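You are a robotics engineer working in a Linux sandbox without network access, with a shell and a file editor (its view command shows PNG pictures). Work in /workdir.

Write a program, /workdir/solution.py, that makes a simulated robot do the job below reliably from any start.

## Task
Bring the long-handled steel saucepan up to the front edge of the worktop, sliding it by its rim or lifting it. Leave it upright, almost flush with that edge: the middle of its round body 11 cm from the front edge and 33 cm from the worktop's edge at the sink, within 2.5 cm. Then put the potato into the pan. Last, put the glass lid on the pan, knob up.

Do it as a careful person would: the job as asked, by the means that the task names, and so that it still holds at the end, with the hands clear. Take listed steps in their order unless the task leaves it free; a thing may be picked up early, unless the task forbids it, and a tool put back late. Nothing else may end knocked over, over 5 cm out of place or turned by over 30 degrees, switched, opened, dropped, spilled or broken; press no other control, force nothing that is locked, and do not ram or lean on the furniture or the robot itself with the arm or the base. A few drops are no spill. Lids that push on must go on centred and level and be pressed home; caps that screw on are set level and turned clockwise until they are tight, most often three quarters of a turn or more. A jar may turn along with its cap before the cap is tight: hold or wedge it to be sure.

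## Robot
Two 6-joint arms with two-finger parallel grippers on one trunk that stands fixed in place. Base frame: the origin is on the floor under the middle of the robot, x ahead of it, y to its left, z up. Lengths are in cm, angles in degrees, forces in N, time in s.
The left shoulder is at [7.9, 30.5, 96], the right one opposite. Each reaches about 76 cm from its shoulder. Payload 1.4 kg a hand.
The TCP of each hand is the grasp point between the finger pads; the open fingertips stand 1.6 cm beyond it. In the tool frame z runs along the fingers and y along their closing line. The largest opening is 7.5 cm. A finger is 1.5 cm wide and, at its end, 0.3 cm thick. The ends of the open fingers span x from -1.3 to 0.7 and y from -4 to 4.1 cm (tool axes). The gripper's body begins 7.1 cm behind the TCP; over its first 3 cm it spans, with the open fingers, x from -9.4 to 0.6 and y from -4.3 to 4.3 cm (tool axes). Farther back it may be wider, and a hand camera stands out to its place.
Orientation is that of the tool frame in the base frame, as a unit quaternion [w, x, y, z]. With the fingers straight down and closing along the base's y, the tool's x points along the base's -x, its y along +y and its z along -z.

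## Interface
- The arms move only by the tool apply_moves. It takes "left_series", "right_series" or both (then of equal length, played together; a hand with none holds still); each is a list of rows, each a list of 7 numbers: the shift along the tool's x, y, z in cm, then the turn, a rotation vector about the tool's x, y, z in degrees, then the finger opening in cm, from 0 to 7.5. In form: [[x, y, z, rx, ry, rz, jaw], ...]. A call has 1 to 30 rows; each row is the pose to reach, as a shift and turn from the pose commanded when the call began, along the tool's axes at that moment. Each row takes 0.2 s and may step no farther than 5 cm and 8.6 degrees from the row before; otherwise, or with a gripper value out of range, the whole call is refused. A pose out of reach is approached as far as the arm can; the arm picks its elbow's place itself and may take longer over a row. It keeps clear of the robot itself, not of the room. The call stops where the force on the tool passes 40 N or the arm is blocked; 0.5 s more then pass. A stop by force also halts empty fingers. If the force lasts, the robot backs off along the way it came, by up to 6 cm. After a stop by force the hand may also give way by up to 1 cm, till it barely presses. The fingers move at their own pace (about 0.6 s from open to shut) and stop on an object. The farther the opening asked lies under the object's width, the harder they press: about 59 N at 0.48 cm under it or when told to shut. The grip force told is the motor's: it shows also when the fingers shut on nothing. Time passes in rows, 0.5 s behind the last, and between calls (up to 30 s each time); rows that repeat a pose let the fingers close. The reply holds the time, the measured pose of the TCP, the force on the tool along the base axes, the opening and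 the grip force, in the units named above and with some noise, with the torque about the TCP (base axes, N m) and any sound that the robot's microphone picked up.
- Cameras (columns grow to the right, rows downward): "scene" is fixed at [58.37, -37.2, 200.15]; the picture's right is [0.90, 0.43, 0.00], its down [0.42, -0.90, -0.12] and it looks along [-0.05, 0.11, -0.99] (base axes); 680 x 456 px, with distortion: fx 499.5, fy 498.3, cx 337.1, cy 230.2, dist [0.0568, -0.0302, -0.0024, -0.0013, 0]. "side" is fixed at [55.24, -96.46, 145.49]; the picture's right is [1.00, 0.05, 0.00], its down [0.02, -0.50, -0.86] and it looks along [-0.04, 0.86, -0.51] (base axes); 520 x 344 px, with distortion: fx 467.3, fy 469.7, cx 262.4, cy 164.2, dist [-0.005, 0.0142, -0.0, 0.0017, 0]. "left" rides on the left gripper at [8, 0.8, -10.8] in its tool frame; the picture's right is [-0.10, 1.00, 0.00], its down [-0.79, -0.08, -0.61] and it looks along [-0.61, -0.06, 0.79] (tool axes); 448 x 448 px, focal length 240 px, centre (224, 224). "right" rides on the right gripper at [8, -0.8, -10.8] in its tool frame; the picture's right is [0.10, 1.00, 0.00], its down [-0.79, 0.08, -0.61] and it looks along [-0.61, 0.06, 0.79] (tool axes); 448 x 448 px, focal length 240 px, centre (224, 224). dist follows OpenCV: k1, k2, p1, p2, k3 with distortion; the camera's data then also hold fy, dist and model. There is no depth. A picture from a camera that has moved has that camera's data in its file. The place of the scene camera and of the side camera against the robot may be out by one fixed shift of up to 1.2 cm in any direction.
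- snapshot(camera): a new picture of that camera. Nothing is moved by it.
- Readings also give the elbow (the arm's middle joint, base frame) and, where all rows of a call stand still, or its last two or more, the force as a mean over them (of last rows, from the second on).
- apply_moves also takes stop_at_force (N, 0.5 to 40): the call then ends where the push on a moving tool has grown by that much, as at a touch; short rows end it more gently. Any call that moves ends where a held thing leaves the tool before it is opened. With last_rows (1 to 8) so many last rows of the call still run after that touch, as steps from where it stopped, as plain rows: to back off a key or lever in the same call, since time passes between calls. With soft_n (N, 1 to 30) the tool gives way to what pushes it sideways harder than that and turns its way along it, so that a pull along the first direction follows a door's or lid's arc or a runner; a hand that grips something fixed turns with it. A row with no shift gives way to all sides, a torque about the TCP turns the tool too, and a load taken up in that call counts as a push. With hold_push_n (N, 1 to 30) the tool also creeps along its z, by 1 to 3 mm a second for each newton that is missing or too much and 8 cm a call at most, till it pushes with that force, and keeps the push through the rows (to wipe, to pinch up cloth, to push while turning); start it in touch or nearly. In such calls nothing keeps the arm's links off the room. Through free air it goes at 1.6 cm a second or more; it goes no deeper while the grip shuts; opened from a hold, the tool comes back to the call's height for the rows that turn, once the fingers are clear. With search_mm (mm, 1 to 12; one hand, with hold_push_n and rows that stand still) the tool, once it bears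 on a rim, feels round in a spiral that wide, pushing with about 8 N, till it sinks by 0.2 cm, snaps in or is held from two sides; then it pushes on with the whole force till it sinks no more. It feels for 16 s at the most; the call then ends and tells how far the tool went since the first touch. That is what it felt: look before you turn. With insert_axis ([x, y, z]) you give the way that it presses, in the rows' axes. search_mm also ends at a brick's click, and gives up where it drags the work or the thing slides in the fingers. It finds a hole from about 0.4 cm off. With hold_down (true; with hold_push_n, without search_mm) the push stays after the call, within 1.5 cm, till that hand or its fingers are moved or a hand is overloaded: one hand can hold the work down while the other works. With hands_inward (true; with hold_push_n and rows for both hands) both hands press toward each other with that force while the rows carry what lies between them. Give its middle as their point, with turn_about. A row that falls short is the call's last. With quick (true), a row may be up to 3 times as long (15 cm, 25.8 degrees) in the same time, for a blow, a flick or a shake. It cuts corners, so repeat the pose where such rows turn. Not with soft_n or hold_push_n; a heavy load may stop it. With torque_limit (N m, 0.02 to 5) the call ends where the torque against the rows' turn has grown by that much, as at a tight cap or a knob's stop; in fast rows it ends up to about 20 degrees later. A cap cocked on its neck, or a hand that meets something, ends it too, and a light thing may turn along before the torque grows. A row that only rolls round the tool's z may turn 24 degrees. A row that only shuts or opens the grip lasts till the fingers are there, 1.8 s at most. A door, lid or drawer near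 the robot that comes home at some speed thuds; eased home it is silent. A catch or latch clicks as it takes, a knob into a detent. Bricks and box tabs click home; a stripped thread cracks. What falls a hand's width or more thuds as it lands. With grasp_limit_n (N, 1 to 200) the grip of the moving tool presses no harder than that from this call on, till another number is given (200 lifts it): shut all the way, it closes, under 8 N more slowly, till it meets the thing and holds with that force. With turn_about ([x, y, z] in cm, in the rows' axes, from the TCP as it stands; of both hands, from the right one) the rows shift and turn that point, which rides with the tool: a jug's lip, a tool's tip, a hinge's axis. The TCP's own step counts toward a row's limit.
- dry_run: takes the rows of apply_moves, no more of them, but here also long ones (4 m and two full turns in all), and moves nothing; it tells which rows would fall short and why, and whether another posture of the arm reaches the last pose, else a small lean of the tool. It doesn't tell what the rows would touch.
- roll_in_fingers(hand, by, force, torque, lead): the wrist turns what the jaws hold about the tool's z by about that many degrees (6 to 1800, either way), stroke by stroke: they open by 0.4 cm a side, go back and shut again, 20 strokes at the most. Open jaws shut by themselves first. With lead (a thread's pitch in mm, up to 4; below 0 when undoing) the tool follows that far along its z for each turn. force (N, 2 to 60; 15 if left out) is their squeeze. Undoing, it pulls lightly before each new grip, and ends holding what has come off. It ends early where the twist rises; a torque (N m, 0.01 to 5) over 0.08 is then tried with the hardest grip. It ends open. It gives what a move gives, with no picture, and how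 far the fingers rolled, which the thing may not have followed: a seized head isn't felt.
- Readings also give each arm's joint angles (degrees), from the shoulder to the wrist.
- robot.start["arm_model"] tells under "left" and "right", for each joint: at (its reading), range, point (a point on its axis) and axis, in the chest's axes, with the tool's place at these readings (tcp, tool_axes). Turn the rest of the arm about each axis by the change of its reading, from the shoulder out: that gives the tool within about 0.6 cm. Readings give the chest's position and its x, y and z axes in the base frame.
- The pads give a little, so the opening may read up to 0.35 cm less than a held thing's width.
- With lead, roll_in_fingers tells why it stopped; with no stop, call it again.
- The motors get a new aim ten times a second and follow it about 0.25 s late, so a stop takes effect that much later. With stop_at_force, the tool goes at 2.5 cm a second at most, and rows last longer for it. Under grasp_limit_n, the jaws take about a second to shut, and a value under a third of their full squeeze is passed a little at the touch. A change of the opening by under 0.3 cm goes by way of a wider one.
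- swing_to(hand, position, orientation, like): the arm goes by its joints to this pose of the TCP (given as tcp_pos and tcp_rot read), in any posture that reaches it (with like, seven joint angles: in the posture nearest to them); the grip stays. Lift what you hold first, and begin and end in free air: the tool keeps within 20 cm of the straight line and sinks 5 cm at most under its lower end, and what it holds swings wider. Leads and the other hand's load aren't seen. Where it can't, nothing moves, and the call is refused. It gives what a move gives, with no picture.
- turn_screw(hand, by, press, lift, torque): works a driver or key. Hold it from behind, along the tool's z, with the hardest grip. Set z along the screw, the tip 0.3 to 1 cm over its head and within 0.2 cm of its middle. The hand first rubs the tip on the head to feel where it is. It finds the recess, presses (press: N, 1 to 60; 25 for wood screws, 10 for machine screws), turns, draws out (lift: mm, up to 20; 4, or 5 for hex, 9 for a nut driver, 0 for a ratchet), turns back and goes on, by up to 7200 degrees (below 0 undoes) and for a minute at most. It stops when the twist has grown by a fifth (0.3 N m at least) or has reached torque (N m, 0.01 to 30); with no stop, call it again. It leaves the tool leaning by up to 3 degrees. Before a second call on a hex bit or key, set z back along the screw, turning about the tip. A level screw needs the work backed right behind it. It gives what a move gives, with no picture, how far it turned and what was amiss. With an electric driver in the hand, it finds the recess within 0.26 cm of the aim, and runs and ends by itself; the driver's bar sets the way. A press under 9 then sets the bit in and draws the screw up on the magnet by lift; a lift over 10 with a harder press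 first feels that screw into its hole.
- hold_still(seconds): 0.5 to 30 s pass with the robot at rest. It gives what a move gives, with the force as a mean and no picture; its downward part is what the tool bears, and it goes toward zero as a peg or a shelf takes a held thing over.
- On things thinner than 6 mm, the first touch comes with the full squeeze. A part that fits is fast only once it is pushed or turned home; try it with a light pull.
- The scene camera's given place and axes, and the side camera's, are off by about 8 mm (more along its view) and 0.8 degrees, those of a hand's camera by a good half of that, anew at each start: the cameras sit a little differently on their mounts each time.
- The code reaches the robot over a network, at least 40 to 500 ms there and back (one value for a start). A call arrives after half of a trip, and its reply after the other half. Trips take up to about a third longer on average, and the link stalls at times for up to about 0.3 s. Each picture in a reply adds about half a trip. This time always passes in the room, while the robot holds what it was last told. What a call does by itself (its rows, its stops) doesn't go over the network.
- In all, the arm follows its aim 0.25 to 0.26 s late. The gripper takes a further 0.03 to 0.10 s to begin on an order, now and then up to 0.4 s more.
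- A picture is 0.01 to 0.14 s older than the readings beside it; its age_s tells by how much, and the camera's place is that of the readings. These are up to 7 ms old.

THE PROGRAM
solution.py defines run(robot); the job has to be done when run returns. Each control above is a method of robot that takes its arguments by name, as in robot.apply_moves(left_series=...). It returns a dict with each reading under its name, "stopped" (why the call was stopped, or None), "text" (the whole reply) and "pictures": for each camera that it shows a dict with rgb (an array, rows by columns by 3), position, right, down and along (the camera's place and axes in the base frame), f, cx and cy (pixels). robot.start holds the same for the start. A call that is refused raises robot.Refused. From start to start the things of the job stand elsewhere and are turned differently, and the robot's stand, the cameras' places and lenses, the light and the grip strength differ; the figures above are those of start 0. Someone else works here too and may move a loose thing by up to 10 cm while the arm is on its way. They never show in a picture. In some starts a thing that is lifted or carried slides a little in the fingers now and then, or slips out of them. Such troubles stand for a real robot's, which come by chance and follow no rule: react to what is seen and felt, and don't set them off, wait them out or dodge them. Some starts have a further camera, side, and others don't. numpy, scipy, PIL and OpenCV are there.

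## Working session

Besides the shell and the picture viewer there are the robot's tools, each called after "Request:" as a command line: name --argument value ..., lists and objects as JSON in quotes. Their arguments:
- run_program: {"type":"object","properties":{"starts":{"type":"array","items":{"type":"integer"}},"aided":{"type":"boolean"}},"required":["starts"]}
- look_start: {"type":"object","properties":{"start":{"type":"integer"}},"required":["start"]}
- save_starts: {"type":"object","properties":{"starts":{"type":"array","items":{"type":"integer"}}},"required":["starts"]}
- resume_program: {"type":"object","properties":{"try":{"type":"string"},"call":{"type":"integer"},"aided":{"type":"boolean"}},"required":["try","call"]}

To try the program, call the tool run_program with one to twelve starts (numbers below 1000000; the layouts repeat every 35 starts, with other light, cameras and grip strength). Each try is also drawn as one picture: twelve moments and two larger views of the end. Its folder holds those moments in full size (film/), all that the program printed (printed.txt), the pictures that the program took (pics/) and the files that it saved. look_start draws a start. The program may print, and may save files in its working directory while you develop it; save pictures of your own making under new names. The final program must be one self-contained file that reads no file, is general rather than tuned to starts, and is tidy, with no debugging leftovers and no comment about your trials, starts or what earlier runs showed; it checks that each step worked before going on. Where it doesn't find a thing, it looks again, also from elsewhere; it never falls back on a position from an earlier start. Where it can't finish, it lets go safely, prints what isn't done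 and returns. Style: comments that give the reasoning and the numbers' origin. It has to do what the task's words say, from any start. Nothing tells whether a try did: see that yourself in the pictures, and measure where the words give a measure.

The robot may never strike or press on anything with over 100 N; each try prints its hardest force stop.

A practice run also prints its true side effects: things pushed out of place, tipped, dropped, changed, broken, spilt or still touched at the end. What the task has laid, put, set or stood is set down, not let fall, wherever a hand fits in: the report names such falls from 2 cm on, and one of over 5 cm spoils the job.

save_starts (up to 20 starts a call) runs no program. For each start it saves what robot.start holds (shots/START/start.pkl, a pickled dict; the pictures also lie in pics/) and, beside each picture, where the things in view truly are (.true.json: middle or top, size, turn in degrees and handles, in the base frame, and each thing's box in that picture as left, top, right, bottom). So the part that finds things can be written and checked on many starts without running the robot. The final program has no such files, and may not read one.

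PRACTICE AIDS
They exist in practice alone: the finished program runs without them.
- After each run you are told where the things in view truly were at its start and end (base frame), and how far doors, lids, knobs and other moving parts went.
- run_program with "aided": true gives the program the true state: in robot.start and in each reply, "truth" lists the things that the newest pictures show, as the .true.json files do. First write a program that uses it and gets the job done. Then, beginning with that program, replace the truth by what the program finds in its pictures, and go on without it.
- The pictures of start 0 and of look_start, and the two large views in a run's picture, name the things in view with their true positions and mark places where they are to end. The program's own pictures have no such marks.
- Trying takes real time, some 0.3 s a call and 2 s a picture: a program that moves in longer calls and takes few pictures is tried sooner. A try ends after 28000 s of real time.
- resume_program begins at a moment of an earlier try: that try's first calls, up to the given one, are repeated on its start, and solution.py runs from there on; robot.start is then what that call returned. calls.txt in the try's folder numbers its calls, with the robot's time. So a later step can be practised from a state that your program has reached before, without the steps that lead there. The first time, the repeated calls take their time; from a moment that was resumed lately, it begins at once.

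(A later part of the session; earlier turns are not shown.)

Request:
run_program --starts '[0,11,23,31,27,18,10,7]' --aided true

```text
start 0: the program ran to its end; ended at 145 s after 96 calls; force stops 0; side effects: none; picture: runs/007_start0/film.png
truly, at the start (base frame, cm): saucepan middle [72.0, -34.1, 94.9], turned -90.0 degrees; long worktop top [47.0, 22.0, 90.0], turned -90.0 degrees; potato middle [45.2, -45.6, 92.6], turned -173.0 degrees; saucepan lid middle [50.0, 3.0, 92.9], turned -90.0 degrees; dishwasher start button middle [35.4, -43.5, 79.1], slid to -0.0 (shut 0.0, open 0.2); dishwasher program dial middle [34.5, -15.7, 79.7], turned to 0.0 degrees (shut 0.0, open 240.0); cutlery drawer middle [53.2, 40.5, 72.7], slid to 0.0 (shut 0.0, open 46.0); bottle brush middle [63.5, 10.0, 93.2], turned -92.0 degrees
truly, at the end (base frame, cm): saucepan middle [51.7, -25.2, 94.9], turned -33.0 degrees; long worktop top [47.0, 22.0, 90.0], turned -90.0 degrees; potato middle [44.9, -20.8, 93.1], turned -161.0 degrees; saucepan lid middle [44.7, -20.7, 101.5], turned -117.0 degrees
truly, parts that move: dishwasher start button slides from 0 (shut) to 2 (open) mm: -0 at the start, -0 to -0 on the way, -0 at the end; dishwasher program dial turns from 0 (shut) to 240 (open) degrees: 0 at the start, 0 to 0 on the way, 0 at the end; cutlery drawer slides from 0 (shut) to 460 (open) mm: 0 at the start, 0 to 0 on the way, 0 at the end
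Done.

start 11: the program ran to its end; ended at 383 s after 210 calls; force stops 0; side effects: none; picture: runs/007_start11/film.png
truly, at the start (base frame, cm): saucepan middle [68.3, -19.5, 94.9], turned -90.0 degrees; long worktop top [52.0, 37.0, 90.0], turned -90.0 degrees; potato middle [49.1, -28.7, 92.6], turned -78.0 degrees; saucepan lid middle [52.9, 23.4, 92.9], turned -177.0 degrees; dishwasher start button middle [40.4, -28.5, 79.1], slid to -0.0 (shut 0.0, open 0.2); dishwasher power button middle [40.4, 5.1, 79.1], slid to -0.0 (shut 0.0, open 0.2); bottle brush middle [68.5, 25.0, 93.2], turned -92.0 degrees; cutlery drawer middle [58.2, 55.5, 72.7], slid to 0.0 (shut 0.0, open 46.0)
truly, at the end (base frame, cm): saucepan middle [55.8, -10.8, 94.9], turned -41.0 degrees; long worktop top [52.0, 37.0, 90.0], turned -90.0 degrees; potato middle [49.6, -5.4, 93.1], turned 31.0 degrees; saucepan lid middle [49.6, -5.5, 101.6], turned 152.0 degrees
truly, parts that move: dishwasher start button slides from 0 (shut) to 2 (open) mm: -0 at the start, -0 to -0 on the way, -0 at the end; dishwasher power button slides from 0 (shut) to 2 (open) mm: -0 at the start, -0 to -0 on the way, -0 at the end; cutlery drawer slides from 0 (shut) to 460 (open) mm: 0 at the start, 0 to 0 on the way, 0 at the end; dishwasher program dial turns from 0 (shut) to 240 (open) degrees: 0 at the start, 0 to 0 on the way, 0 at the end
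Done.

start 23: the program ran to its end; ended at 129 s after 94 calls; force stops 0; side effects: none; picture: runs/007_start23/film.png
truly, at the start (base frame, cm): saucepan middle [68.7, -34.3, 94.9], turned -90.0 degrees; long worktop top [47.0, 22.0, 90.0], turned -90.0 degrees; potato middle [38.7, -46.9, 92.6], turned -125.0 degrees; saucepan lid middle [49.0, 5.4, 92.9], turned -3.0 degrees; dishwasher start button middle [35.4, -43.5, 79.1], slid to -0.0 (shut 0.0, open 0.2); bottle brush middle [63.5, 10.0, 93.2], turned -92.0 degrees; dishwasher program dial middle [34.5, -15.7, 79.7], turned to 0.0 degrees (shut 0.0, open 240.0); cutlery drawer middle [53.2, 40.5, 72.7], slid to 0.0 (shut 0.0, open 46.0); dishwasher power button middle [35.4, -9.9, 79.1], slid to -0.0 (shut 0.0, open 0.2)
truly, at the end (base frame, cm): saucepan middle [48.7, -26.6, 94.9], turned -57.0 degrees; long worktop top [47.0, 22.0, 90.0], turned -90.0 degrees; potato middle [43.8, -19.9, 93.1], turned 17.0 degrees; saucepan lid middle [44.3, -19.6, 101.5], turned -27.0 degrees
truly, parts that move: dishwasher start button slides from 0 (shut) to 2 (open) mm: -0 at the start, -0 to -0 on the way, -0 at the end; dishwasher program dial turns from 0 (shut) to 240 (open) degrees: 0 at the start, 0 to 0 on the way, 0 at the end; cutlery drawer slides from 0 (shut) to 460 (open) mm: 0 at the start, 0 to 0 on the way, 0 at the end; dishwasher power button slides from 0 (shut) to 2 (open) mm: -0 at the start, -0 to -0 on the way, -0 at the end
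Done.

start 31: the program ran to its end; ended at 136 s after 85 calls; force stops 0; side effects: none; picture: runs/007_start31/film.png
truly, at the start (base frame, cm): saucepan middle [62.2, -7.7, 94.9], turned -90.0 degrees; long worktop top [42.0, 47.0, 90.0], turned -90.0 degrees; potato middle [35.3, -24.6, 92.6], turned 149.0 degrees; saucepan lid middle [43.4, 29.5, 92.9], turned -179.0 degrees; colander tray middle [55.5, -65.5, 85.2], turned -90.0 degrees; bottle brush middle [58.5, 35.0, 93.2], turned -92.0 degrees; waste cover middle [62.2, -64.2, 67.6], turned -90.0 degrees; dishwasher power button middle [30.4, 15.0, 79.1], slid to -0.0 (shut 0.0, open 0.2); dishwasher program dial middle [29.5, 9.3, 79.7], turned to 0.0 degrees (shut 0.0, open 240.0); cutlery drawer middle [48.2, 65.5, 72.7], slid to 0.0 (shut 0.0, open 46.0)
truly, at the end (base frame, cm): saucepan middle [44.0, -1.6, 94.9], turned -61.0 degrees; long worktop top [42.0, 47.0, 90.0], turned -90.0 degrees; potato middle [39.6, 6.0, 93.1], turned -134.0 degrees; saucepan lid middle [40.0, 5.6, 101.5], turned 143.0 degrees; bottle brush middle [58.5, 35.0, 93.2], turned -92.0 degrees; colander tray middle [55.5, -65.5, 85.2], turned -90.0 degrees
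truly, parts that move: dishwasher power button slides from 0 (shut) to 2 (open) mm: -0 at the start, -0 to -0 on the way, -0 at the end; dishwasher program dial turns from 0 (shut) to 240 (open) degrees: 0 at the start, 0 to 0 on the way, 0 at the end; cutlery drawer slides from 0 (shut) to 460 (open) mm: 0 at the start, 0 to 0 on the way, 0 at the end
Done.

start 27: the program ran to its end; ended at 324 s after 197 calls; force stops 0; side effects: none; picture: runs/007_start27/film.png
truly, at the start (base frame, cm): saucepan middle [64.7, 5.1, 94.9], turned -90.0 degrees; long worktop top [42.0, 57.0, 90.0], turned -90.0 degrees; potato middle [41.0, -14.7, 92.6], turned -14.0 degrees; saucepan lid middle [44.0, 44.0, 92.9], turned 5.0 degrees; colander tray middle [55.5, -55.5, 85.2], turned -90.0 degrees; dishwasher power button middle [30.4, 25.0, 79.1], slid to -0.0 (shut 0.0, open 0.2); dishwasher program dial middle [29.5, 19.3, 79.7], turned to 0.0 degrees (shut 0.0, open 240.0); bottle brush middle [58.5, 45.0, 93.2], turned -92.0 degrees; waste cover middle [62.2, -54.2, 67.6], turned -90.0 degrees; dish brush middle [65.5, 42.0, 92.0], turned -86.0 degrees
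truly, at the end (base frame, cm): saucepan middle [49.7, 16.7, 94.9], turned 14.0 degrees; long worktop top [42.0, 57.0, 90.0], turned -90.0 degrees; potato middle [41.0, -14.7, 92.6], turned -14.0 degrees; saucepan lid middle [44.0, 44.0, 92.9], turned 5.0 degrees; dish brush middle [65.5, 42.0, 92.0], turned -86.0 degrees; bottle brush middle [58.5, 45.0, 93.2], turned -92.0 degrees; colander tray middle [55.5, -55.5, 85.2], turned -90.0 degrees
truly, parts that move: dishwasher power button slides from 0 (shut) to 2 (open) mm: -0 at the start, -0 to -0 on the way, -0 at the end; dishwasher program dial turns from 0 (shut) to 240 (open) degrees: 0 at the start, 0 to 0 on the way, 0 at the end; tap spout turns from 0 (shut) to 50 (open) degrees: 0 at the start, 0 to 0 on the way, 0 at the end; dishwasher start button slides from 0 (shut) to 2 (open) mm: -0 at the start, -0 to -0 on the way, -0 at the end
Setback: the fingers missed the pan's rim
Not done.

start 18: the program ran to its end; ended at 242 s after 165 calls; force stops 0; side effects: none; picture: runs/007_start18/film.png
truly, at the start (base frame, cm): saucepan middle [73.3, -28.8, 94.9], turned -90.0 degrees; long worktop top [52.0, 27.0, 90.0], turned -90.0 degrees; potato middle [51.9, -36.8, 92.6], turned -178.0 degrees; saucepan lid middle [53.9, 4.4, 92.9], turned 4.0 degrees; dishwasher program dial middle [39.5, -10.8, 79.7], turned to 0.0 degrees (shut 0.0, open 240.0); dishwasher power button middle [40.4, -5.0, 79.1], slid to -0.0 (shut 0.0, open 0.2); cutlery drawer middle [58.2, 45.5, 72.7], slid to 0.0 (shut 0.0, open 46.0); bottle brush middle [68.5, 15.0, 93.2], turned -92.0 degrees
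truly, at the end (base frame, cm): saucepan middle [58.6, -15.5, 94.9], turned 0.0 degrees; long worktop top [52.0, 27.0, 90.0], turned -90.0 degrees; potato middle [50.7, -15.2, 93.1], turned -155.0 degrees; saucepan lid middle [50.2, -15.4, 101.5], turned -14.0 degrees
truly, parts that move: dishwasher program dial turns from 0 (shut) to 240 (open) degrees: 0 at the start, 0 to 0 on the way, 0 at the end; dishwasher power button slides from 0 (shut) to 2 (open) mm: -0 at the start, -0 to -0 on the way, -0 at the end; cutlery drawer slides from 0 (shut) to 460 (open) mm: 0 at the start, 0 to 0 on the way, 0 at the end
Setback: the pan has been moved
Done.

start 10: the program ran to its end; ended at 163 s after 90 calls; force stops 0; side effects: none; picture: runs/007_start10/film.png
truly, at the start (base frame, cm): saucepan middle [66.7, -25.5, 94.9], turned -90.0 degrees; long worktop top [42.0, 27.0, 90.0], turned -90.0 degrees; potato middle [46.2, -41.8, 92.6], turned -70.0 degrees; saucepan lid middle [45.0, 8.0, 92.9], turned -90.0 degrees; dishwasher start button middle [30.4, -38.6, 79.1], slid to -0.0 (shut 0.0, open 0.2); bottle brush middle [58.5, 15.0, 93.2], turned -92.0 degrees; cutlery drawer middle [48.2, 45.5, 72.7], slid to 0.0 (shut 0.0, open 46.0); dish brush middle [65.5, 12.0, 92.0], turned -86.0 degrees; dishwasher program dial middle [29.5, -10.8, 79.7], turned to 0.0 degrees (shut 0.0, open 240.0)
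truly, at the end (base frame, cm): saucepan middle [46.0, -18.6, 94.9], turned -23.0 degrees; long worktop top [42.0, 27.0, 90.0], turned -90.0 degrees; potato middle [37.3, -15.5, 93.1], turned 26.0 degrees; saucepan lid middle [38.3, -15.5, 101.5], turned -115.0 degrees
truly, parts that move: dishwasher start button slides from 0 (shut) to 2 (open) mm: -0 at the start, -0 to -0 on the way, -0 at the end; cutlery drawer slides from 0 (shut) to 460 (open) mm: 0 at the start, 0 to 0 on the way, 0 at the end; dishwasher program dial turns from 0 (shut) to 240 (open) degrees: 0 at the start, 0 to 0 on the way, 0 at the end
Done.

start 7: the program ran to its end; ended at 246 s after 153 calls; force stops 0; side effects: none; picture: runs/007_start7/film.png
truly, at the start (base frame, cm): saucepan middle [69.5, -24.7, 94.9], turned -90.0 degrees; long worktop top [47.0, 37.0, 90.0], turned -90.0 degrees; potato middle [54.5, -30.6, 92.6], turned 101.0 degrees; saucepan lid middle [49.3, 8.4, 92.9], turned -91.0 degrees; dishwasher start button middle [35.4, -28.5, 79.1], slid to -0.0 (shut 0.0, open 0.2); cutlery drawer middle [53.2, 55.5, 72.7], slid to 0.0 (shut 0.0, open 46.0); bottle brush middle [63.5, 25.0, 93.2], turned -92.0 degrees
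truly, at the end (base frame, cm): saucepan middle [49.9, -12.3, 94.9], turned -43.0 degrees; long worktop top [47.0, 37.0, 90.0], turned -90.0 degrees; potato middle [43.7, -6.0, 93.1], turned 38.0 degrees; saucepan lid middle [43.9, -6.6, 101.5], turned -105.0 degrees
truly, parts that move: dishwasher start button slides from 0 (shut) to 2 (open) mm: -0 at the start, -0 to -0 on the way, -0 at the end; cutlery drawer slides from 0 (shut) to 460 (open) mm: 0 at the start, 0 to 0 on the way, 0 at the end; dishwasher program dial turns from 0 (shut) to 240 (open) degrees: 0 at the start, 0 to 0 on the way, 0 at the end; dishwasher power button slides from 0 (shut) to 2 (open) mm: -0 at the start, -0 to -0 on the way, -0 at the end
Done.
```

```bash
cd /workdir/dev; wc -l p?_*.py tail.py; cat p0_head.py p1_vis.py
```

```text
   96 p0_head.py
  270 p1_vis.py
  159 p2_arm.py
  145 p3_plan.py
  322 p4_job.py
   29 tail.py
 1021 total
"""Slide the saucepan to the worktop's front edge, put the potato in it and put the lid on.

The fixed scene camera tells where things lie against the worktop's edges. It is good to
2 or 3 cm against the robot, so every grip and every set-down is aimed with the hand's own
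camera. After each step the arms move out of view and a new look decides the next step; a
slip, or a thing that someone has moved, thus simply leads to the step that mends it.

Lengths are in cm and angles in degrees, in the base frame unless said otherwise.
"""
import itertools
from collections import namedtuple

import cv2
import numpy as np
from scipy.spatial.transform import Rotation

# Sizes of the things, as measured on them.
TOP = 90.0                  # height of the worktop
RIM_Z = TOP + 9.4           # the pan's rim
FLOOR_Z = TOP + 0.5         # the pan's inner floor
PAN_R, WALL_R = 8.9, 8.4    # the pan's flared rim and its wall
HANDLE_END = 25.5           # from the middle of the pan's body
LID_R = 9.0
KNOB_H = 5.2                # middle of the knob's head over the lid's foot
SEAT_DEPTH = 0.75           # a seated lid's foot lies this far under the rim
POTATO = np.array([9.1, 6.6, 5.3])

# The task's place for the pan: from the front edge and from the edge at the sink.
FROM_FRONT, FROM_SINK = 11.0, 33.0

OPEN = 7.5
UP = np.array([0.0, 0.0, 1.0])


class Setback(Exception):
    """A step did not work out; the hands can still get clear and try again."""


# ---------------------------------------------------------------- geometry

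def unit(heading):
    return np.array([np.cos(np.radians(heading)), np.sin(np.radians(heading)), 0.0])


def bearing(v):
    return np.degrees(np.arctan2(v[1], v[0]))


def wrap(angle):
    return (angle + 180) % 360 - 180


def at(p, z):
    return np.array([p[0], p[1], z], float)


def length(v):
    return np.linalg.norm(v, axis=-1)


def apart(a, b):
    """Distance as seen from above."""
    return length((a - b)[..., :2])


def turn(vector):
    return Rotation.from_rotvec(vector, degrees=True).as_matrix()


def turn_vector(matrix):
    return Rotation.from_matrix(matrix).as_rotvec(degrees=True)


def turn_onto(a, b):
    """The least turn that takes the direction a to the direction b."""
    return Rotation.align_vectors([b], [a])[0].as_matrix()


def angle_between(a, b):
    return np.degrees(np.arctan2(length(np.cross(a, b)), a @ b))


def tool(heading, tilt, roll=0):
    """Tool axes with the fingers tilted from straight down toward a heading."""
    return Rotation.from_euler("ZYZ", [heading, 180 - tilt, -roll], degrees=True).as_matrix()


def to_segment(points, a, b):
    t = np.clip((points - a) @ (b - a) / max((b - a) @ (b - a), 1e-9), 0, 1)
    return length(points - a - np.multiply.outer(t, b - a))


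def grid(xs, ys, z):
    return np.stack(np.broadcast_arrays(xs[:, None], ys[None, :], z), axis=-1)


# ---------------------------------------------------------------- pictures

Fit = namedtuple("Fit", "point axes score")


class View:
    """A picture with its camera. Pixels are complex numbers: column + row * 1j.

    A hand's picture has a pivot, the TCP: the readings are nearly right there, but the hand
    is truly turned some degrees about it.
    """

    def __init__(self, picture, pivot=None):
        self.rgb = np.asarray(picture["rgb"], np.float32)
        self.eye = np.array(picture["position"], float)
        self.axes = np.array([picture["right"], picture["down"], picture["along"]], float)
        self.lens = np.array([[picture["f"], 0, picture["cx"] - 0.5],
                              [0, picture.get("fy", picture["f"]), picture["cy"] - 0.5],
                              [0, 0, 1]])
        self.dist = np.array(picture.get("dist", np.zeros(5)), float)
        self.pivot = pivot
        self.blurs = (1.5, 0.7) if pivot is None else (6, 3, 1.5, 0.7)

        # Edges as squared complex gradients, which drops their sign: steel is now lighter,
        # now darker than what lies behind it. Only what stands out from the gradients
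        # round it counts, so that a faint sharp edge outweighs a strong soft shadow.
        log = cv2.GaussianBlur(np.log(self.rgb + 25), (0, 0), 0.6)
        square = (((cv2.Scharr(log, -1, 1, 0) + 1j * cv2.Scharr(log, -1, 0, 1)) / 32) ** 2).mean(2)
        size = np.abs(square).astype(np.float32) + 1e-9
        around = cv2.GaussianBlur(size, (0, 0), 1.5)
        grain = 0.012 ** 2
        self.sharp = square / size * np.maximum(size - around, 0) / (around + grain)
        self.fields = {}

    def project(self, points):
        local = (points - self.eye) @ self.axes.T
        depth = np.maximum(local[..., 2], 0.1)
        x, y = local[..., 0] / depth, local[..., 1] / depth
        if self.dist.any():
            k1, k2, p1, p2, k3 = self.dist
            r = np.minimum(x * x + y * y, 1.5)    # the polynomial folds back outside the picture
            gain = 1 + r * (k1 + r * (k2 + r * k3))
            x, y = (x * gain + 2 * p1 * x * y + p2 * (r + 2 * x * x),
                    y * gain + p1 * (r + 2 * y * y) + 2 * p2 * x * y)
        return self.lens[0, 0] * x + self.lens[0, 2] + 1j * (self.lens[1, 1] * y + self.lens[1, 2])

    def sample(self, image, points):
        """The image's values at a 2-D array of points; NaN outside the picture."""
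        px = self.project(points).astype(np.complex64)
        return cv2.remap(image, px.real.copy(), px.imag.copy(), cv2.INTER_LINEAR,
                         borderValue=(np.nan,) * 4)

    def erase(self, outline, found):
        """Forget the edges of a thing, so that they aren't taken for those of another."""
        rows = outline((self.eye - found.point) @ found.axes)
        ends = (self.project((rows[:, :3] + d * rows[:, 3:]) @ found.axes.T + found.point)
                for d in (-0.6, 0.6))
        keep = np.ones(self.sharp.shape, np.uint8)
        for a, b in zip(*ends):
            cv2.line(keep, (round(a.real), round(a.imag)), (round(b.real), round(b.imag)), 0, 7)
        self.sharp, self.fields = self.sharp * keep, {}

    def support(self, points, tangents, blur):
        """About 1 where an edge runs along the tangent within blur pixels, about 0 elsewhere."""
        if blur not in self.fields:
            planes = np.dstack([self.sharp.real, self.sharp.imag]).astype(np.float32)
            planes = cv2.GaussianBlur(planes, (0, 0), blur) * np.float32(1.25 * np.hypot(blur, 0.7))
            planes = cv2.resize(planes, None, fx=3, fy=3, interpolation=cv2.INTER_CUBIC)
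            field = planes[..., 0] + 1j * planes[..., 1]
            field[[0, -1]] = field[:, [0, -1]] = 0
            self.fields[blur] = field / np.maximum(1, np.abs(field) / 1.2)
        field = self.fields[blur]
        px = self.project(points)
        along = self.project(points + 0.05 * tangents) - px
        columns = np.clip(3 * px.real + 1.5, 0, field.shape[1] - 1).astype(int)
        rows = np.clip(3 * px.imag + 1.5, 0, field.shape[0] - 1).astype(int)
        return -(field[rows, columns] * np.conj(along) / (along + 1e-9)).real


# An outline gives the edges that a thing shows to an eye, as rows of point and tangent,
# all in the thing's own frame. Radii and heights were measured in close-up pictures.

def hoop(eye, radius, z, count, part="all", tube=0.0):
    """A level circle, or with tube the silhouette of a rounded one."""
    a = np.arange(count) * 2 * np.pi / count
    points = np.c_[radius * np.cos(a), radius * np.sin(a), np.full(count, z)]
    tangents = np.c_[-np.sin(a), np.cos(a), np.zeros(count)]
    sight = eye - points
    outward = np.cross(tangents, sight)
    rows = np.c_[points + tube * outward / length(outward)[:, None], tangents]
    near = (sight * points)[:, :2].sum(1) > 0
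    through_rim = length((points - sight * z / max(eye[2] - z, 0.1))[:, :2]) < PAN_R - 0.15
    return rows[{"all": slice(None), "near": near, "far": ~near, "inside": through_rim}[part]]


def pan_body_outline(eye):
    """The pan without its rim, which a lid hides; the origin is the middle of the rim."""
    half = np.arccos(min(8.49 / length(eye[:2]), 1))
    sides = np.radians(bearing(eye)) + np.array([-half, half] if half else [])
    flanks = [[8.49 * np.cos(a), 8.49 * np.sin(a), z, 0, 0, 1] for a in sides for z in range(-8, -1)]
    return np.vstack([hoop(eye, 8.11, -8.89, 40, "inside"), hoop(eye, 8.04, -9.21, 32, "near"),
                      np.reshape(flanks, (-1, 6))])


def pan_outline(eye):
    return np.vstack([hoop(eye, 8.85, -0.05, 64), hoop(eye, 8.33, -0.62, 48, "inside"),
                      pan_body_outline(eye)])


def lid_outline(eye):
    """Steel ring, stem and knob; the origin is the middle of the lid's foot."""
    return np.vstack([hoop(eye, 9.0, 0.75, 48, "near"), hoop(eye, 8.95, 1.12, 48),
                      hoop(eye, 8.22, 1.38, 48), hoop(eye, 7.9, 1.08, 48, "far"),
                      hoop(eye, 1.15, 3.17, 16, "near"), hoop(eye, 1.42, KNOB_H, 32, tube=0.62)])


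def finger_outline(_eye):
    """The silhouette of the fully open fingers, in the tool frame."""
    corners = np.array([(-3.6, 3.77, -3), (-0.5, 3.77, 1.65), (0.6, 3.77, 1.65), (0.6, 4.09, 1.65),
                        (0.6, 4.4, -0.25), (0.6, 4.98, -2), (0.6, 6.24, -5)])
    rows = []
    for a, b in zip(corners, corners[1:]):
        count = int(np.clip(length(b - a) / 0.3, 2, 10))
        rows += [[*(a + (b - a) * (i + 0.5) / count), *(b - a) / length(b - a)] for i in range(count)]
    return np.vstack([rows, np.array(rows) * [1, -1, 1, 1, -1, 1]])


def fit(view, outline, guess, spread, tilt, axes=np.eye(3), seed=0):
    """Lay an outline on the picture's edges, by differential evolution from coarse to fine.

    spread (cm) and tilt (degrees) are the standard deviations of the guess.
    """
    rng = np.random.default_rng(seed)
    lever = np.zeros(3) if view.pivot is None else guess - view.pivot

    def poses(genes):
        turns = genes[:, 3:] * tilt
        points = guess + genes[:, :3] * spread + np.cross(np.radians(turns), lever)
        return points, turn(turns * [1, 1, 0]) @ axes

    def rate(genes, rows, blur):
        points, frames = poses(genes)
        frames = frames.transpose(0, 2, 1)
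        support = view.support(rows[:, :3] @ frames + points[:, None], rows[:, 3:] @ frames, blur)
        return support.mean(1) - 0.003 * (genes ** 2).sum(1)

    size = 40 if view.pivot is None else 100
    genes = rng.normal(size=(25 * size, 6))
    best = Fit(guess, axes, 0)
    for blur in view.blurs:
        rows = outline((view.eye - best.point) @ best.axes)
        scores = rate(genes, rows, blur)
        keep = np.argsort(-scores)[:size]
        genes, scores = genes[keep], scores[keep]
        for _ in range(25):
            a, b = rng.integers(size, size=(2, size))
            leaders = np.argsort(-scores)[rng.integers(size // 5, size=size)]
            step = rng.uniform(0.3, 1, (size, 1)) * (genes[leaders] - genes + genes[a] - genes[b])
            young = genes + step + rng.normal(size=genes.shape) * 0.003 * blur
            young_scores = rate(young, rows, blur)
            better = young_scores > scores
            genes[better], scores[better] = young[better], young_scores[better]
        points, frames = poses(genes)
        best = Fit(points[scores.argmax()], frames[scores.argmax()], scores.max())
    return best


def search(view, outline, places):
    """Fits of an upright thing at the four most likely of these places, the best first."""
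    rows = outline(view.eye - places.mean(0))[::2]
    scores = view.support(rows[:, :3] + places[:, None], rows[:, 3:], view.blurs[0]).mean(1)
    spread, tilt = ([0.7, 0.7, 0], 0) if view.pivot is None else (1.5, 3)
    fits = []
    for _ in range(4):
        place = places[scores.argmax()]
        scores[apart(places, place) < 3] = -1
        fits.append(fit(view, outline, place, spread, tilt))
    return sorted(fits, key=lambda found: -found.score)


def find_handle(view, pan):
    """Heading of the handle: where two edges about 2 cm apart run straight out from the rim."""
    shape = np.array([(r, side, -1.0) for r in np.arange(11, 24.5, 0.5) for side in (-0.9, 0.9)])
    headings = np.arange(-180, 180)
    frames = turn(np.outer(headings, UP)).transpose(0, 2, 1)
    return headings[view.support(shape @ frames + pan, frames[:, :1], 1.5).mean(1).argmax()]


def find_corner(view):
    """Where the front edge meets the line of the sink's edge, and the worktop's heading.

    Both are straight steps from the pale worktop to something with little blue in it: the
    wooden floor, the dark sink. The pale side must be 4 cm wide, which rules out the
    dishwasher's handle and the sink's divider.
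    """
    blue = np.log(view.rgb[..., 2] + 25)

    def steps(origin, inward, offsets, along, span):
        points = origin + offsets[:, None, None] * inward + span[None, :, None] * along
        dark, *pale = (view.sample(blue, points + d * inward) for d in (-0.3, 0.3, 1.5, 2.8, 4))
        return np.tanh(np.nan_to_num(np.min(pale, axis=0) - dark).clip(0) / 0.5).mean(1)

    xs, ys, origin = np.arange(15, 60, 0.2), np.arange(-80, 30, 0.2), TOP * UP
    fronts = {heading: steps(origin, unit(heading), xs, unit(heading + 90), np.arange(-70, 70))
              for heading in np.arange(-5, 5.1, 0.25)}
    heading = max(fronts, key=lambda h: fronts[h].max())
    origin = origin + xs[fronts[heading].argmax()] * unit(heading)
    sink = steps(origin, unit(heading + 90), ys, unit(heading), np.arange(9, 44, 0.5))
    if fronts[heading].max() < 0.1 or sink.max() < 0.15:
        return None
    return origin + ys[sink.argmax()] * unit(heading + 90), heading


def find_potato(view, places):
    """The potato's middle and heading, if one of the places shows a brown patch of its size."""
    log = np.log(cv2.GaussianBlur(view.rgb, (0, 0), 0.8) + 8)
    pale = (log.min(2) >= np.percentile(log.min(2), 70)) & (view.rgb.max(2) < 250)
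    log -= np.median(log[pale], axis=0) if pale.any() else 0    # the worktop is the white card
    red, green, blue = log.transpose(2, 0, 1)
    yellow = (red + green) / 2 - blue
    brown = np.clip(yellow, 0, 0.45) * (abs(red - green - 0.3) < 0.3)    # not red, not green

    def discs(middles, radii, count):
        """Circles round each middle, square to the line of sight."""
        sight = (middles - view.eye) / length(middles - view.eye)[:, None]
        u = np.cross(view.axes[1], sight)
        u /= length(u)[:, None]
        a = np.arange(count)[:, None] * 2 * np.pi / count
        spokes = u[:, None] * np.cos(a) + np.cross(sight, u)[:, None] * np.sin(a)
        return [middles[:, None] + radius * spokes for radius in radii]

    inner, outer = (view.sample(brown, disc) for disc in discs(places, (1.9, 5.7), 16))
    contrast = np.nan_to_num(inner).mean(1) - np.nan_to_num(outer, nan=0.3).mean(1)
    if contrast.max() < 0.14:
        return None
    middle = places[contrast.argmax()]

    # The outline is the closed path round the middle along which yellow falls and blue
    # rises most, found by dynamic programming over three laps.
    radii = np.arange(1.8, 6.2, 0.06)
    jump = 0.012 * np.subtract.outer(radii, radii) ** 2 / 0.06 ** 2
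    for _ in range(2):
        points = np.concatenate(discs(middle[None], radii, 72)).transpose(1, 0, 2)
        change = np.gradient(view.sample(blue - 2 * yellow, points), axis=1)
        gain = np.tanh(np.nan_to_num(change) / 0.3)
        total, trail = np.zeros(len(radii)), []
        for spoke in np.tile(gain, (3, 1)):
            trail.append((total - jump).argmax(1))
            total = (total - jump).max(1) + spoke
        path = [total.argmax()]
        for back in trail[:0:-1]:
            path.append(back[path[-1]])
        border = points[np.arange(72), path[::-1][72:144]]
        wedges = length(np.cross(border - middle, np.roll(border, 1, 0) - middle))
        ray = np.average(border + np.roll(border, 1, 0) + middle, 0, wedges) / 3 - view.eye
        middle = view.eye + ray * (middle[2] - view.eye[2]) / ray[2]
    if not 22 < wedges.sum() / 2 < 62:    # it shows 27 cm2 end on and 50 cm2 from above
        return None

    # Seen aslant, its height stretches the outline away from the camera; take that out.
    rays = border - view.eye
    flat = (rays[:, :2] / rays[:, 2:] * (middle[2] - view.eye[2])).astype(np.float32)
    m = cv2.moments(flat)
    slant = complex(*ray[:2]) / ray[2] * POTATO[2] / 4
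    heading = np.angle(complex(m["mu20"] - m["mu02"], 2 * m["mu11"]) / m["m00"] - slant ** 2, True) / 2
    DEBUG.update(border=border, contrast=contrast.max(), area=wedges.sum() / 2)  #DEV
    return middle, heading


DEBUG = {}  #DEV
```

```bash
cd /workdir/dev; cat p2_arm.py p3_plan.py
```

```text
# ---------------------------------------------------------------- arms

# What a hand carries: its radius, the least opening that means it is still there, and the
# grip as it was taken (TCP and tool axes, with the thing standing on the worktop).
Load = namedtuple("Load", "name radius least_width point axes")

TRAVEL_Z = TOP + 19    # hand and hand camera pass over the covered pan at this height


class Arm:
    def __init__(self, robot, side):
        self.robot, self.side, self.readings = robot, side, robot.start
        self.jaw, self.load = OPEN, None
        self.aim = self.point, self.axes    # the commanded pose, which the soft joints trail
        self.finger_fits = []

        # The arm is a turntable, three joints in one upright plane, and a wrist that swings
        # sideways and rolls. Its sizes and limits come from the robot's own model.
        model = robot.start["arm_model"][side]
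        chest = np.array(robot.start["chest position"])
        joints, last_axis = np.array(model["point"]) + chest, np.array(model["axis"][6])
        tcp, axes = np.array(model["tcp"]) + chest, np.array(model["tool_axes"]).T
        wrist = joints[6] + last_axis * ((joints[5] - joints[6]) @ last_axis)
        self.base = at(joints[0], joints[1][2])
        self.shoulder_out = length(joints[1] - self.base)
        self.wrist = (wrist - tcp) @ axes
        self.links = length([joints[3] - joints[1], joints[4] - joints[3], wrist - joints[4]])
        used = [1, 3, 4, 5, 6]
        zeros = np.array(model["at"])[used] - self.joint_angles(tcp, axes)
        self.limits = np.array(model["range"])[used] - zeros[:, None]
        self.limits[3:] -= self.limits[3:].mean(axis=1, keepdims=True)
        self.limits[1, 0] = 20    # a straighter elbow can't correct its reach

    @property
    def point(self):
        return np.array(self.readings[self.side + "_tcp_pos"])

    @property
    def axes(self):
        return Rotation.from_quat(np.roll(self.readings[self.side + "_tcp_rot"], -1)).as_matrix()

    @property
    def width(self):
        return self.readings[self.side + "_gripper_width"]

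    def toward(self, point):
        return bearing(point - self.base)

    def joint_angles(self, point, axes):
        """Shoulder, elbow and the wrist's pitch, swing and roll for a pose."""
        wrist, fingers = point + axes @ self.wrist - self.base, axes[:, 2]
        ahead, left = unit(bearing(wrist)), unit(bearing(wrist) + 90)
        pitch = np.arctan2(fingers @ ahead, fingers[2]) % (2 * np.pi)
        upper, fore, last = self.links
        out = wrist @ ahead - self.shoulder_out - last * np.sin(pitch)
        up = wrist[2] - last * np.cos(pitch)
        cosine = (out ** 2 + up ** 2 - upper ** 2 - fore ** 2) / (2 * upper * fore)
        elbow = np.arccos(np.clip(cosine, -1, 1))
        shoulder = np.arctan2(out, up) - np.arctan2(fore * np.sin(elbow), upper + fore * np.cos(elbow))
        unrolled = ahead * np.cos(pitch) - UP * np.sin(pitch)
        return np.degrees([shoulder, elbow, pitch - shoulder - elbow,
                           np.arcsin(np.clip(fingers @ left, -1, 1)),
                           np.arctan2(axes[:, 1] @ unrolled, axes[:, 0] @ unrolled)])

    def slack(self, point, axes):
        """Degrees left to the nearest joint limit; below 0 the pose is out of reach."""
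        angles = self.joint_angles(point, axes)
        return min((angles - self.limits[:, 0]).min(), (self.limits[:, 1] - angles).min())

    def leaned(self, point, axes):
        """These axes, leaned outward just enough: high or far, the hand can't point down."""
        hinge = unit(self.toward(point) - 90)
        leans = (turn(hinge * lean) @ axes for lean in range(0, 80, 2))
        return next((lean for lean in leans if self.slack(point, lean) > 3), axes)

    def play(self, rows, **options):
        options[self.side + "_series"] = np.array(rows, float).tolist()
        self.readings = self.robot.apply_moves(**options)
        if self.readings["stopped"]:
            self.aim = self.point, self.axes
        if self.load and self.width < self.load.least_width:
            name, self.load = self.load.name, None
            raise Setback(f"the {name} slipped out of the fingers")
        if self.readings["stopped"]:
            raise Setback(self.readings["stopped"])

    def move(self, point, axes=None, step=3.0):
        """Change the commanded pose by what the measured one lacks, so sag stays made up for."""
        shift = point - self.point
        change = np.eye(3) if axes is None else axes @ self.axes.T
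        aim_point, aim_axes = self.aim
        lag = aim_point - self.point, self.axes.T @ aim_axes
        row = np.r_[shift @ aim_axes, turn_vector(change) @ aim_axes]
        if length(row[:3]) > 130 or length(row[3:]) > 179:  #DEV
            note("HUGE MOVE")  #DEV
        count = int(np.clip(np.ceil(max(length(row[:3]) / step, length(row[3:]) / min(7, 3 * step))), 1, 30))
        self.aim = aim_point + shift, change @ aim_axes
        try:  #DEV
            self.play([[*row * (i + 1) / count, self.jaw] for i in range(count)])  #DEV>
        finally:  #DEV
            note("   ", self.side[0], "to", point, "err", self.point - point, turn_vector(self.axes @ (self.axes if axes is None else axes).T), "lag", self.aim[0] - self.point, "F", self.readings[self.side + "_wrist_force"], "w", self.width, self.readings["stopped"] or "", [v for k, v in self.readings.items() if "out of reach" in k or "sound" in k or "heard" in k] or "")  #DEV
        if "out of reach" in self.readings["text"]:    # the command then ends where the arm did
            self.aim = self.point + lag[0], self.axes @ lag[1]

    def settle(self, point, axes, step=3.0, within=0.2):
        """Go to a pose in free air, and take out what friction and load leave undone."""
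        for _ in range(4):
            self.move(point, axes, step)
            if length(self.point - point) < within and length(turn_vector(axes @ self.axes.T)) < 6 * within:
                return
        if length(self.point - point) > within + 1:
            raise Setback(f"the {self.side} hand does not get to its place")

    def rise(self, z):
        if z > self.point[2] + 1:
            self.move(at(self.point, z), self.leaned(at(self.point, z), self.axes))

    def travel(self, point, axes):
        """With an empty hand: up, across and down."""
        above = at(point, max(TRAVEL_Z, point[2]))
        self.rise(TRAVEL_Z)
        self.move(above, self.leaned(above, axes))
        self.settle(point, self.leaned(point, axes), within=0.5)

    def grip(self, force):
        self.jaw = 0
        self.play([[0] * 7] * 4, grasp_limit_n=force)
        note("    grip", self.width, self.readings[self.side + "_grip_force"], self.point)  #DEV
        return self.width

    def release(self, opening=OPEN):
        self.jaw, self.load = opening, None
        self.play([[0] * 6 + [opening]] * 3)
        note("    open", self.width, self.point, [v for k, v in self.readings.items() if "sound" in k or "heard" in k] or "")  #DEV

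    def park(self):
        """Up and out to the robot's side, where the arm hides nothing from the scene camera."""
        heading = 55 if self.side == "left" else -55
        place = at(self.base + 30 * unit(heading), TRAVEL_Z)
        if length(self.point - place) > 3:
            self.rise(TOP + 11)
            self.rise(TRAVEL_Z)
            self.jaw = OPEN
            self.move(place, tool(heading, 35))
            self.aim = self.point, self.axes

    def look(self):
        """A view from the hand's camera, put right on its mount by where it sees the fingers."""
        view = View(self.robot.snapshot(camera=self.side)["pictures"][self.side], self.point)
        if self.width > OPEN - 0.15 and len(self.finger_fits) < 3:
            found = fit(view, finger_outline, self.point, 0.4, 0.3, self.axes)
            self.finger_fits.append((found.score, *(found.point - self.point) @ self.axes))
            note("  fingers", np.array(self.finger_fits[-1]))  #DEV
        score, *offset = max(self.finger_fits, default=(0, 0, 0, 0))
        if score > 0.35:
            view.eye -= self.axes @ offset
        return view


# ---------------------------------------------------------------- choosing grips

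# pan: the middle of its rim; potato: its middle; lid: the middle of its foot.
Things = namedtuple("Things", "goal pan handle potato potato_heading lid")


def clearance(point, axes, jaw, things, touching=None):
    """The least gap between the hand, taken as a set of balls, and what it is not to touch."""
    h = jaw / 2
    sides = [(-0.3, h + 0.2, 1, 0.6), (-0.6, h + 0.4, -1, 0.8), (-0.4, h + 0.9, -3.5, 1),
             (-2.2, h + 0.7, -3.5, 1), (-0.4, h + 1.8, -6.2, 1), (-4, h + 1.5, -6.2, 1),
             (-0.9, 2.8, -8.6, 1.5), (-4.4, 2.8, -8.6, 1.5), (-7.9, 2.8, -8.6, 1.5)]
    middle = [(-0.9, 0, -8.6, 1.5), (-7.9, 0, -8.6, 1.5), (-4.4, 0, -13, 3.5), (-4.4, 0, -18, 4.5),
              (2, 0, -11.5, 1), (4.5, 0, -11.2, 1.2), (8.3, 0, -11.2, 2.4)]    # body, wrist, camera
    balls = np.vstack([sides, np.array(sides) * [1, -1, 1, 1], middle])
    points, fingers = point + balls[:, :3] @ axes.T, balls[:, 2] > -5
    z = points[:, 2]

    def over_disc(middle, radius, top):
        return np.hypot((apart(points, middle) - radius).clip(0), (z - top).clip(0))

    wall = np.hypot(apart(points, things.pan) - 8.55, (z - RIM_Z).clip(0)) - 0.35
    along = unit(things.handle)
    gaps = [np.where(fingers, np.inf, z - TOP),
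            np.where(fingers & (touching == "pan"), np.inf, wall),
            to_segment(points, things.pan + PAN_R * along - UP, things.pan + 24.5 * along - UP) - 1.2]
    if touching != "potato":
        gaps.append(over_disc(things.potato, 1.9, things.potato[2]) - POTATO[2] / 2)
    if touching != "lid":
        gaps += [over_disc(things.lid, LID_R, things.lid[2] + 2.5), over_disc(things.lid, 2, things.lid[2] + 5.8)]
    return (np.min(gaps, axis=0) - balls[:, 3]).min()


def best_of(options, what):
    """Options are tuples that begin with their merit."""
    if not options:
        raise Setback(f"neither arm reaches {what}")
    return max(options, key=lambda option: option[0])[1:]


def slid(things, point, axes, swing, part):
    """The pose of a hand on the pan, that part of the way to the goal."""
    turned = turn(UP * swing * part)
    return things.pan + at(things.goal - things.pan, 0) * part + turned @ (point - things.pan), turned @ axes


def plan_slide(arms, things):
    """An arm, its pinch on the rim, and how far to turn the pan on the way.

    The hand can't point down that far out, so it straddles the wall at the pan's side,
    tilted along it. The turn follows the arm and takes the handle away from the potato.
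    """
    options = []
    for arm, side, off, tilt in itertools.product(arms, (1, -1), range(0, 91, 10), range(20, 76, 5)):
        heading = arm.toward(things.pan) + side * off
        axes = tool(heading, tilt)
        point = things.pan + WALL_R * unit(heading + 90 * side) + 0.9 * unit(heading) - 1.4 * UP

        def margins(swing, part):
            p, r = slid(things, point, axes, swing, part)
            slack = min(arm.slack(p, r), arm.slack(p + 4 * UP, r) + 5)
            there = things._replace(pan=slid(things, things.pan, axes, 0, part)[0], handle=things.handle + swing * part)
            return slack, clearance(p, r, 5, there, "pan") if slack > 5 else 0

        if margins(0, 0)[1] < 0.5:
            continue
        for handle in range(-90, 1, 15):
            swing = wrap(handle - things.handle)
            slack, gap = np.min([margins(swing, part) for part in (0, 0.33, 0.67, 1)], axis=0)
            if gap > 0.5:
                free = to_segment(things.potato[:2], things.goal[:2], (things.goal + HANDLE_END * unit(handle))[:2])
                merit = (0.3 * min(slack, 20) + 3 * min(gap, 2.5) + min(free, 15)
                         - 0.1 * tilt - 0.04 * abs(swing) - 0.03 * abs(off - 30))
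                options.append((merit, arm, point, axes, swing))
    return best_of(options, "the pan's rim")


def half_height(turned):
    """Half the potato's height, with its length along the first column of turned."""
    return length(turned[2] * POTATO) / 2


def plan_potato(arms, things, into_pan):
    """An arm, its axes for a grip across the potato, and its pose in the pan."""
    options = []
    lying = turn(UP * things.potato_heading)
    for arm in arms:
        picks, puts = [], []
        for flip, tilt, lean in itertools.product((0, 180), range(-30, 51, 5), range(-30, 31, 5)):
            axes = tool(things.potato_heading + flip, tilt) @ turn([lean, 0, 0])
            back = things.potato - 5 * axes[:, 2]
            slack = min(arm.slack(things.potato, axes), arm.slack(back, axes) + 3)
            if slack > 6:
                gap = min(clearance(p, axes, OPEN, things, "potato") for p in (things.potato, back))
                if gap > -0.3:
                    picks.append((0.2 * min(slack, 15) + 3 * min(gap, 2) - 0.06 * abs(tilt) - 0.2 * abs(lean), axes))
        heading = arm.toward(things.pan)
        for tilt, roll, short in itertools.product(range(0, 41, 5), range(-60, 61, 30), (0, 1, 2)):
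            axes = tool(heading, tilt, roll)
            point = at(things.pan, FLOOR_Z + POTATO[2] / 2) - short * unit(heading)
            slack = arm.slack(point + UP, axes)
            if slack > 4:
                gap = min(clearance(p, arm.leaned(p, axes), OPEN, things, "potato") for p in (point, point + 3 * UP))
                askew = np.degrees(abs(axes[2, 1]))
                puts.append((0.2 * min(slack, 12) + 5 * min(gap, 1.5) - 0.05 * tilt - 0.2 * askew - 0.3 * short,
                             -short * unit(heading), axes))
        if not into_pan:
            options += [(merit, arm, axes, None, None) for merit, axes in picks]
            continue
        for pick, put in itertools.product(picks, puts):
            on_end = half_height(put[2] @ pick[1].T @ lying) - POTATO[2] / 2
            options.append((pick[0] + put[0] - 3 * on_end, arm, pick[1], put[1], put[2]))
    return best_of(options, "the potato")


def stand_off(axes):
    """From a lid on the pan to where the hand's camera sees the whole rim through its glass.

    That is toward the camera, which sits at (8, 0, -10.8) in the tool frame.
    """
    way = axes @ [8, 0, -10.8] + (KNOB_H - 1) * UP
    return at(0.45 * way, max(0.45 * way[2], 3.2))


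def plan_lid(arms, things, onto_pan):
    """An arm, and its axes at the knob where the lid is and where it goes, equally tilted."""
    options = []
    knob, seat = things.lid + KNOB_H * UP, things.pan + (KNOB_H - SEAT_DEPTH) * UP
    for arm, tilt in itertools.product(arms, range(20, 66, 5)):
        ends = []
        for point in (knob, seat) if onto_pan else (knob,):
            high = at(point, seat[2] + 3) if onto_pan else point + 3 * UP
            choices = []
            for off in range(-60, 61, 15):
                axes = tool(arm.toward(point) + off, tilt)
                slack = min(arm.slack(point, axes), arm.slack(high, axes))
                gap = clearance(point, axes, OPEN, things, "lid")
                if slack > 5 and gap > 0:
                    choices.append((0.3 * min(slack, 15) + 3 * min(gap, 2.5) - 0.01 * abs(off), axes))
            ends.append(max(choices, key=lambda choice: choice[0], default=None))
        if all(ends):
            options.append((ends[0][0] + ends[-1][0] - 0.15 * tilt, arm, ends[0][1], ends[-1][1]))
    return best_of(options, "the lid's knob")
```

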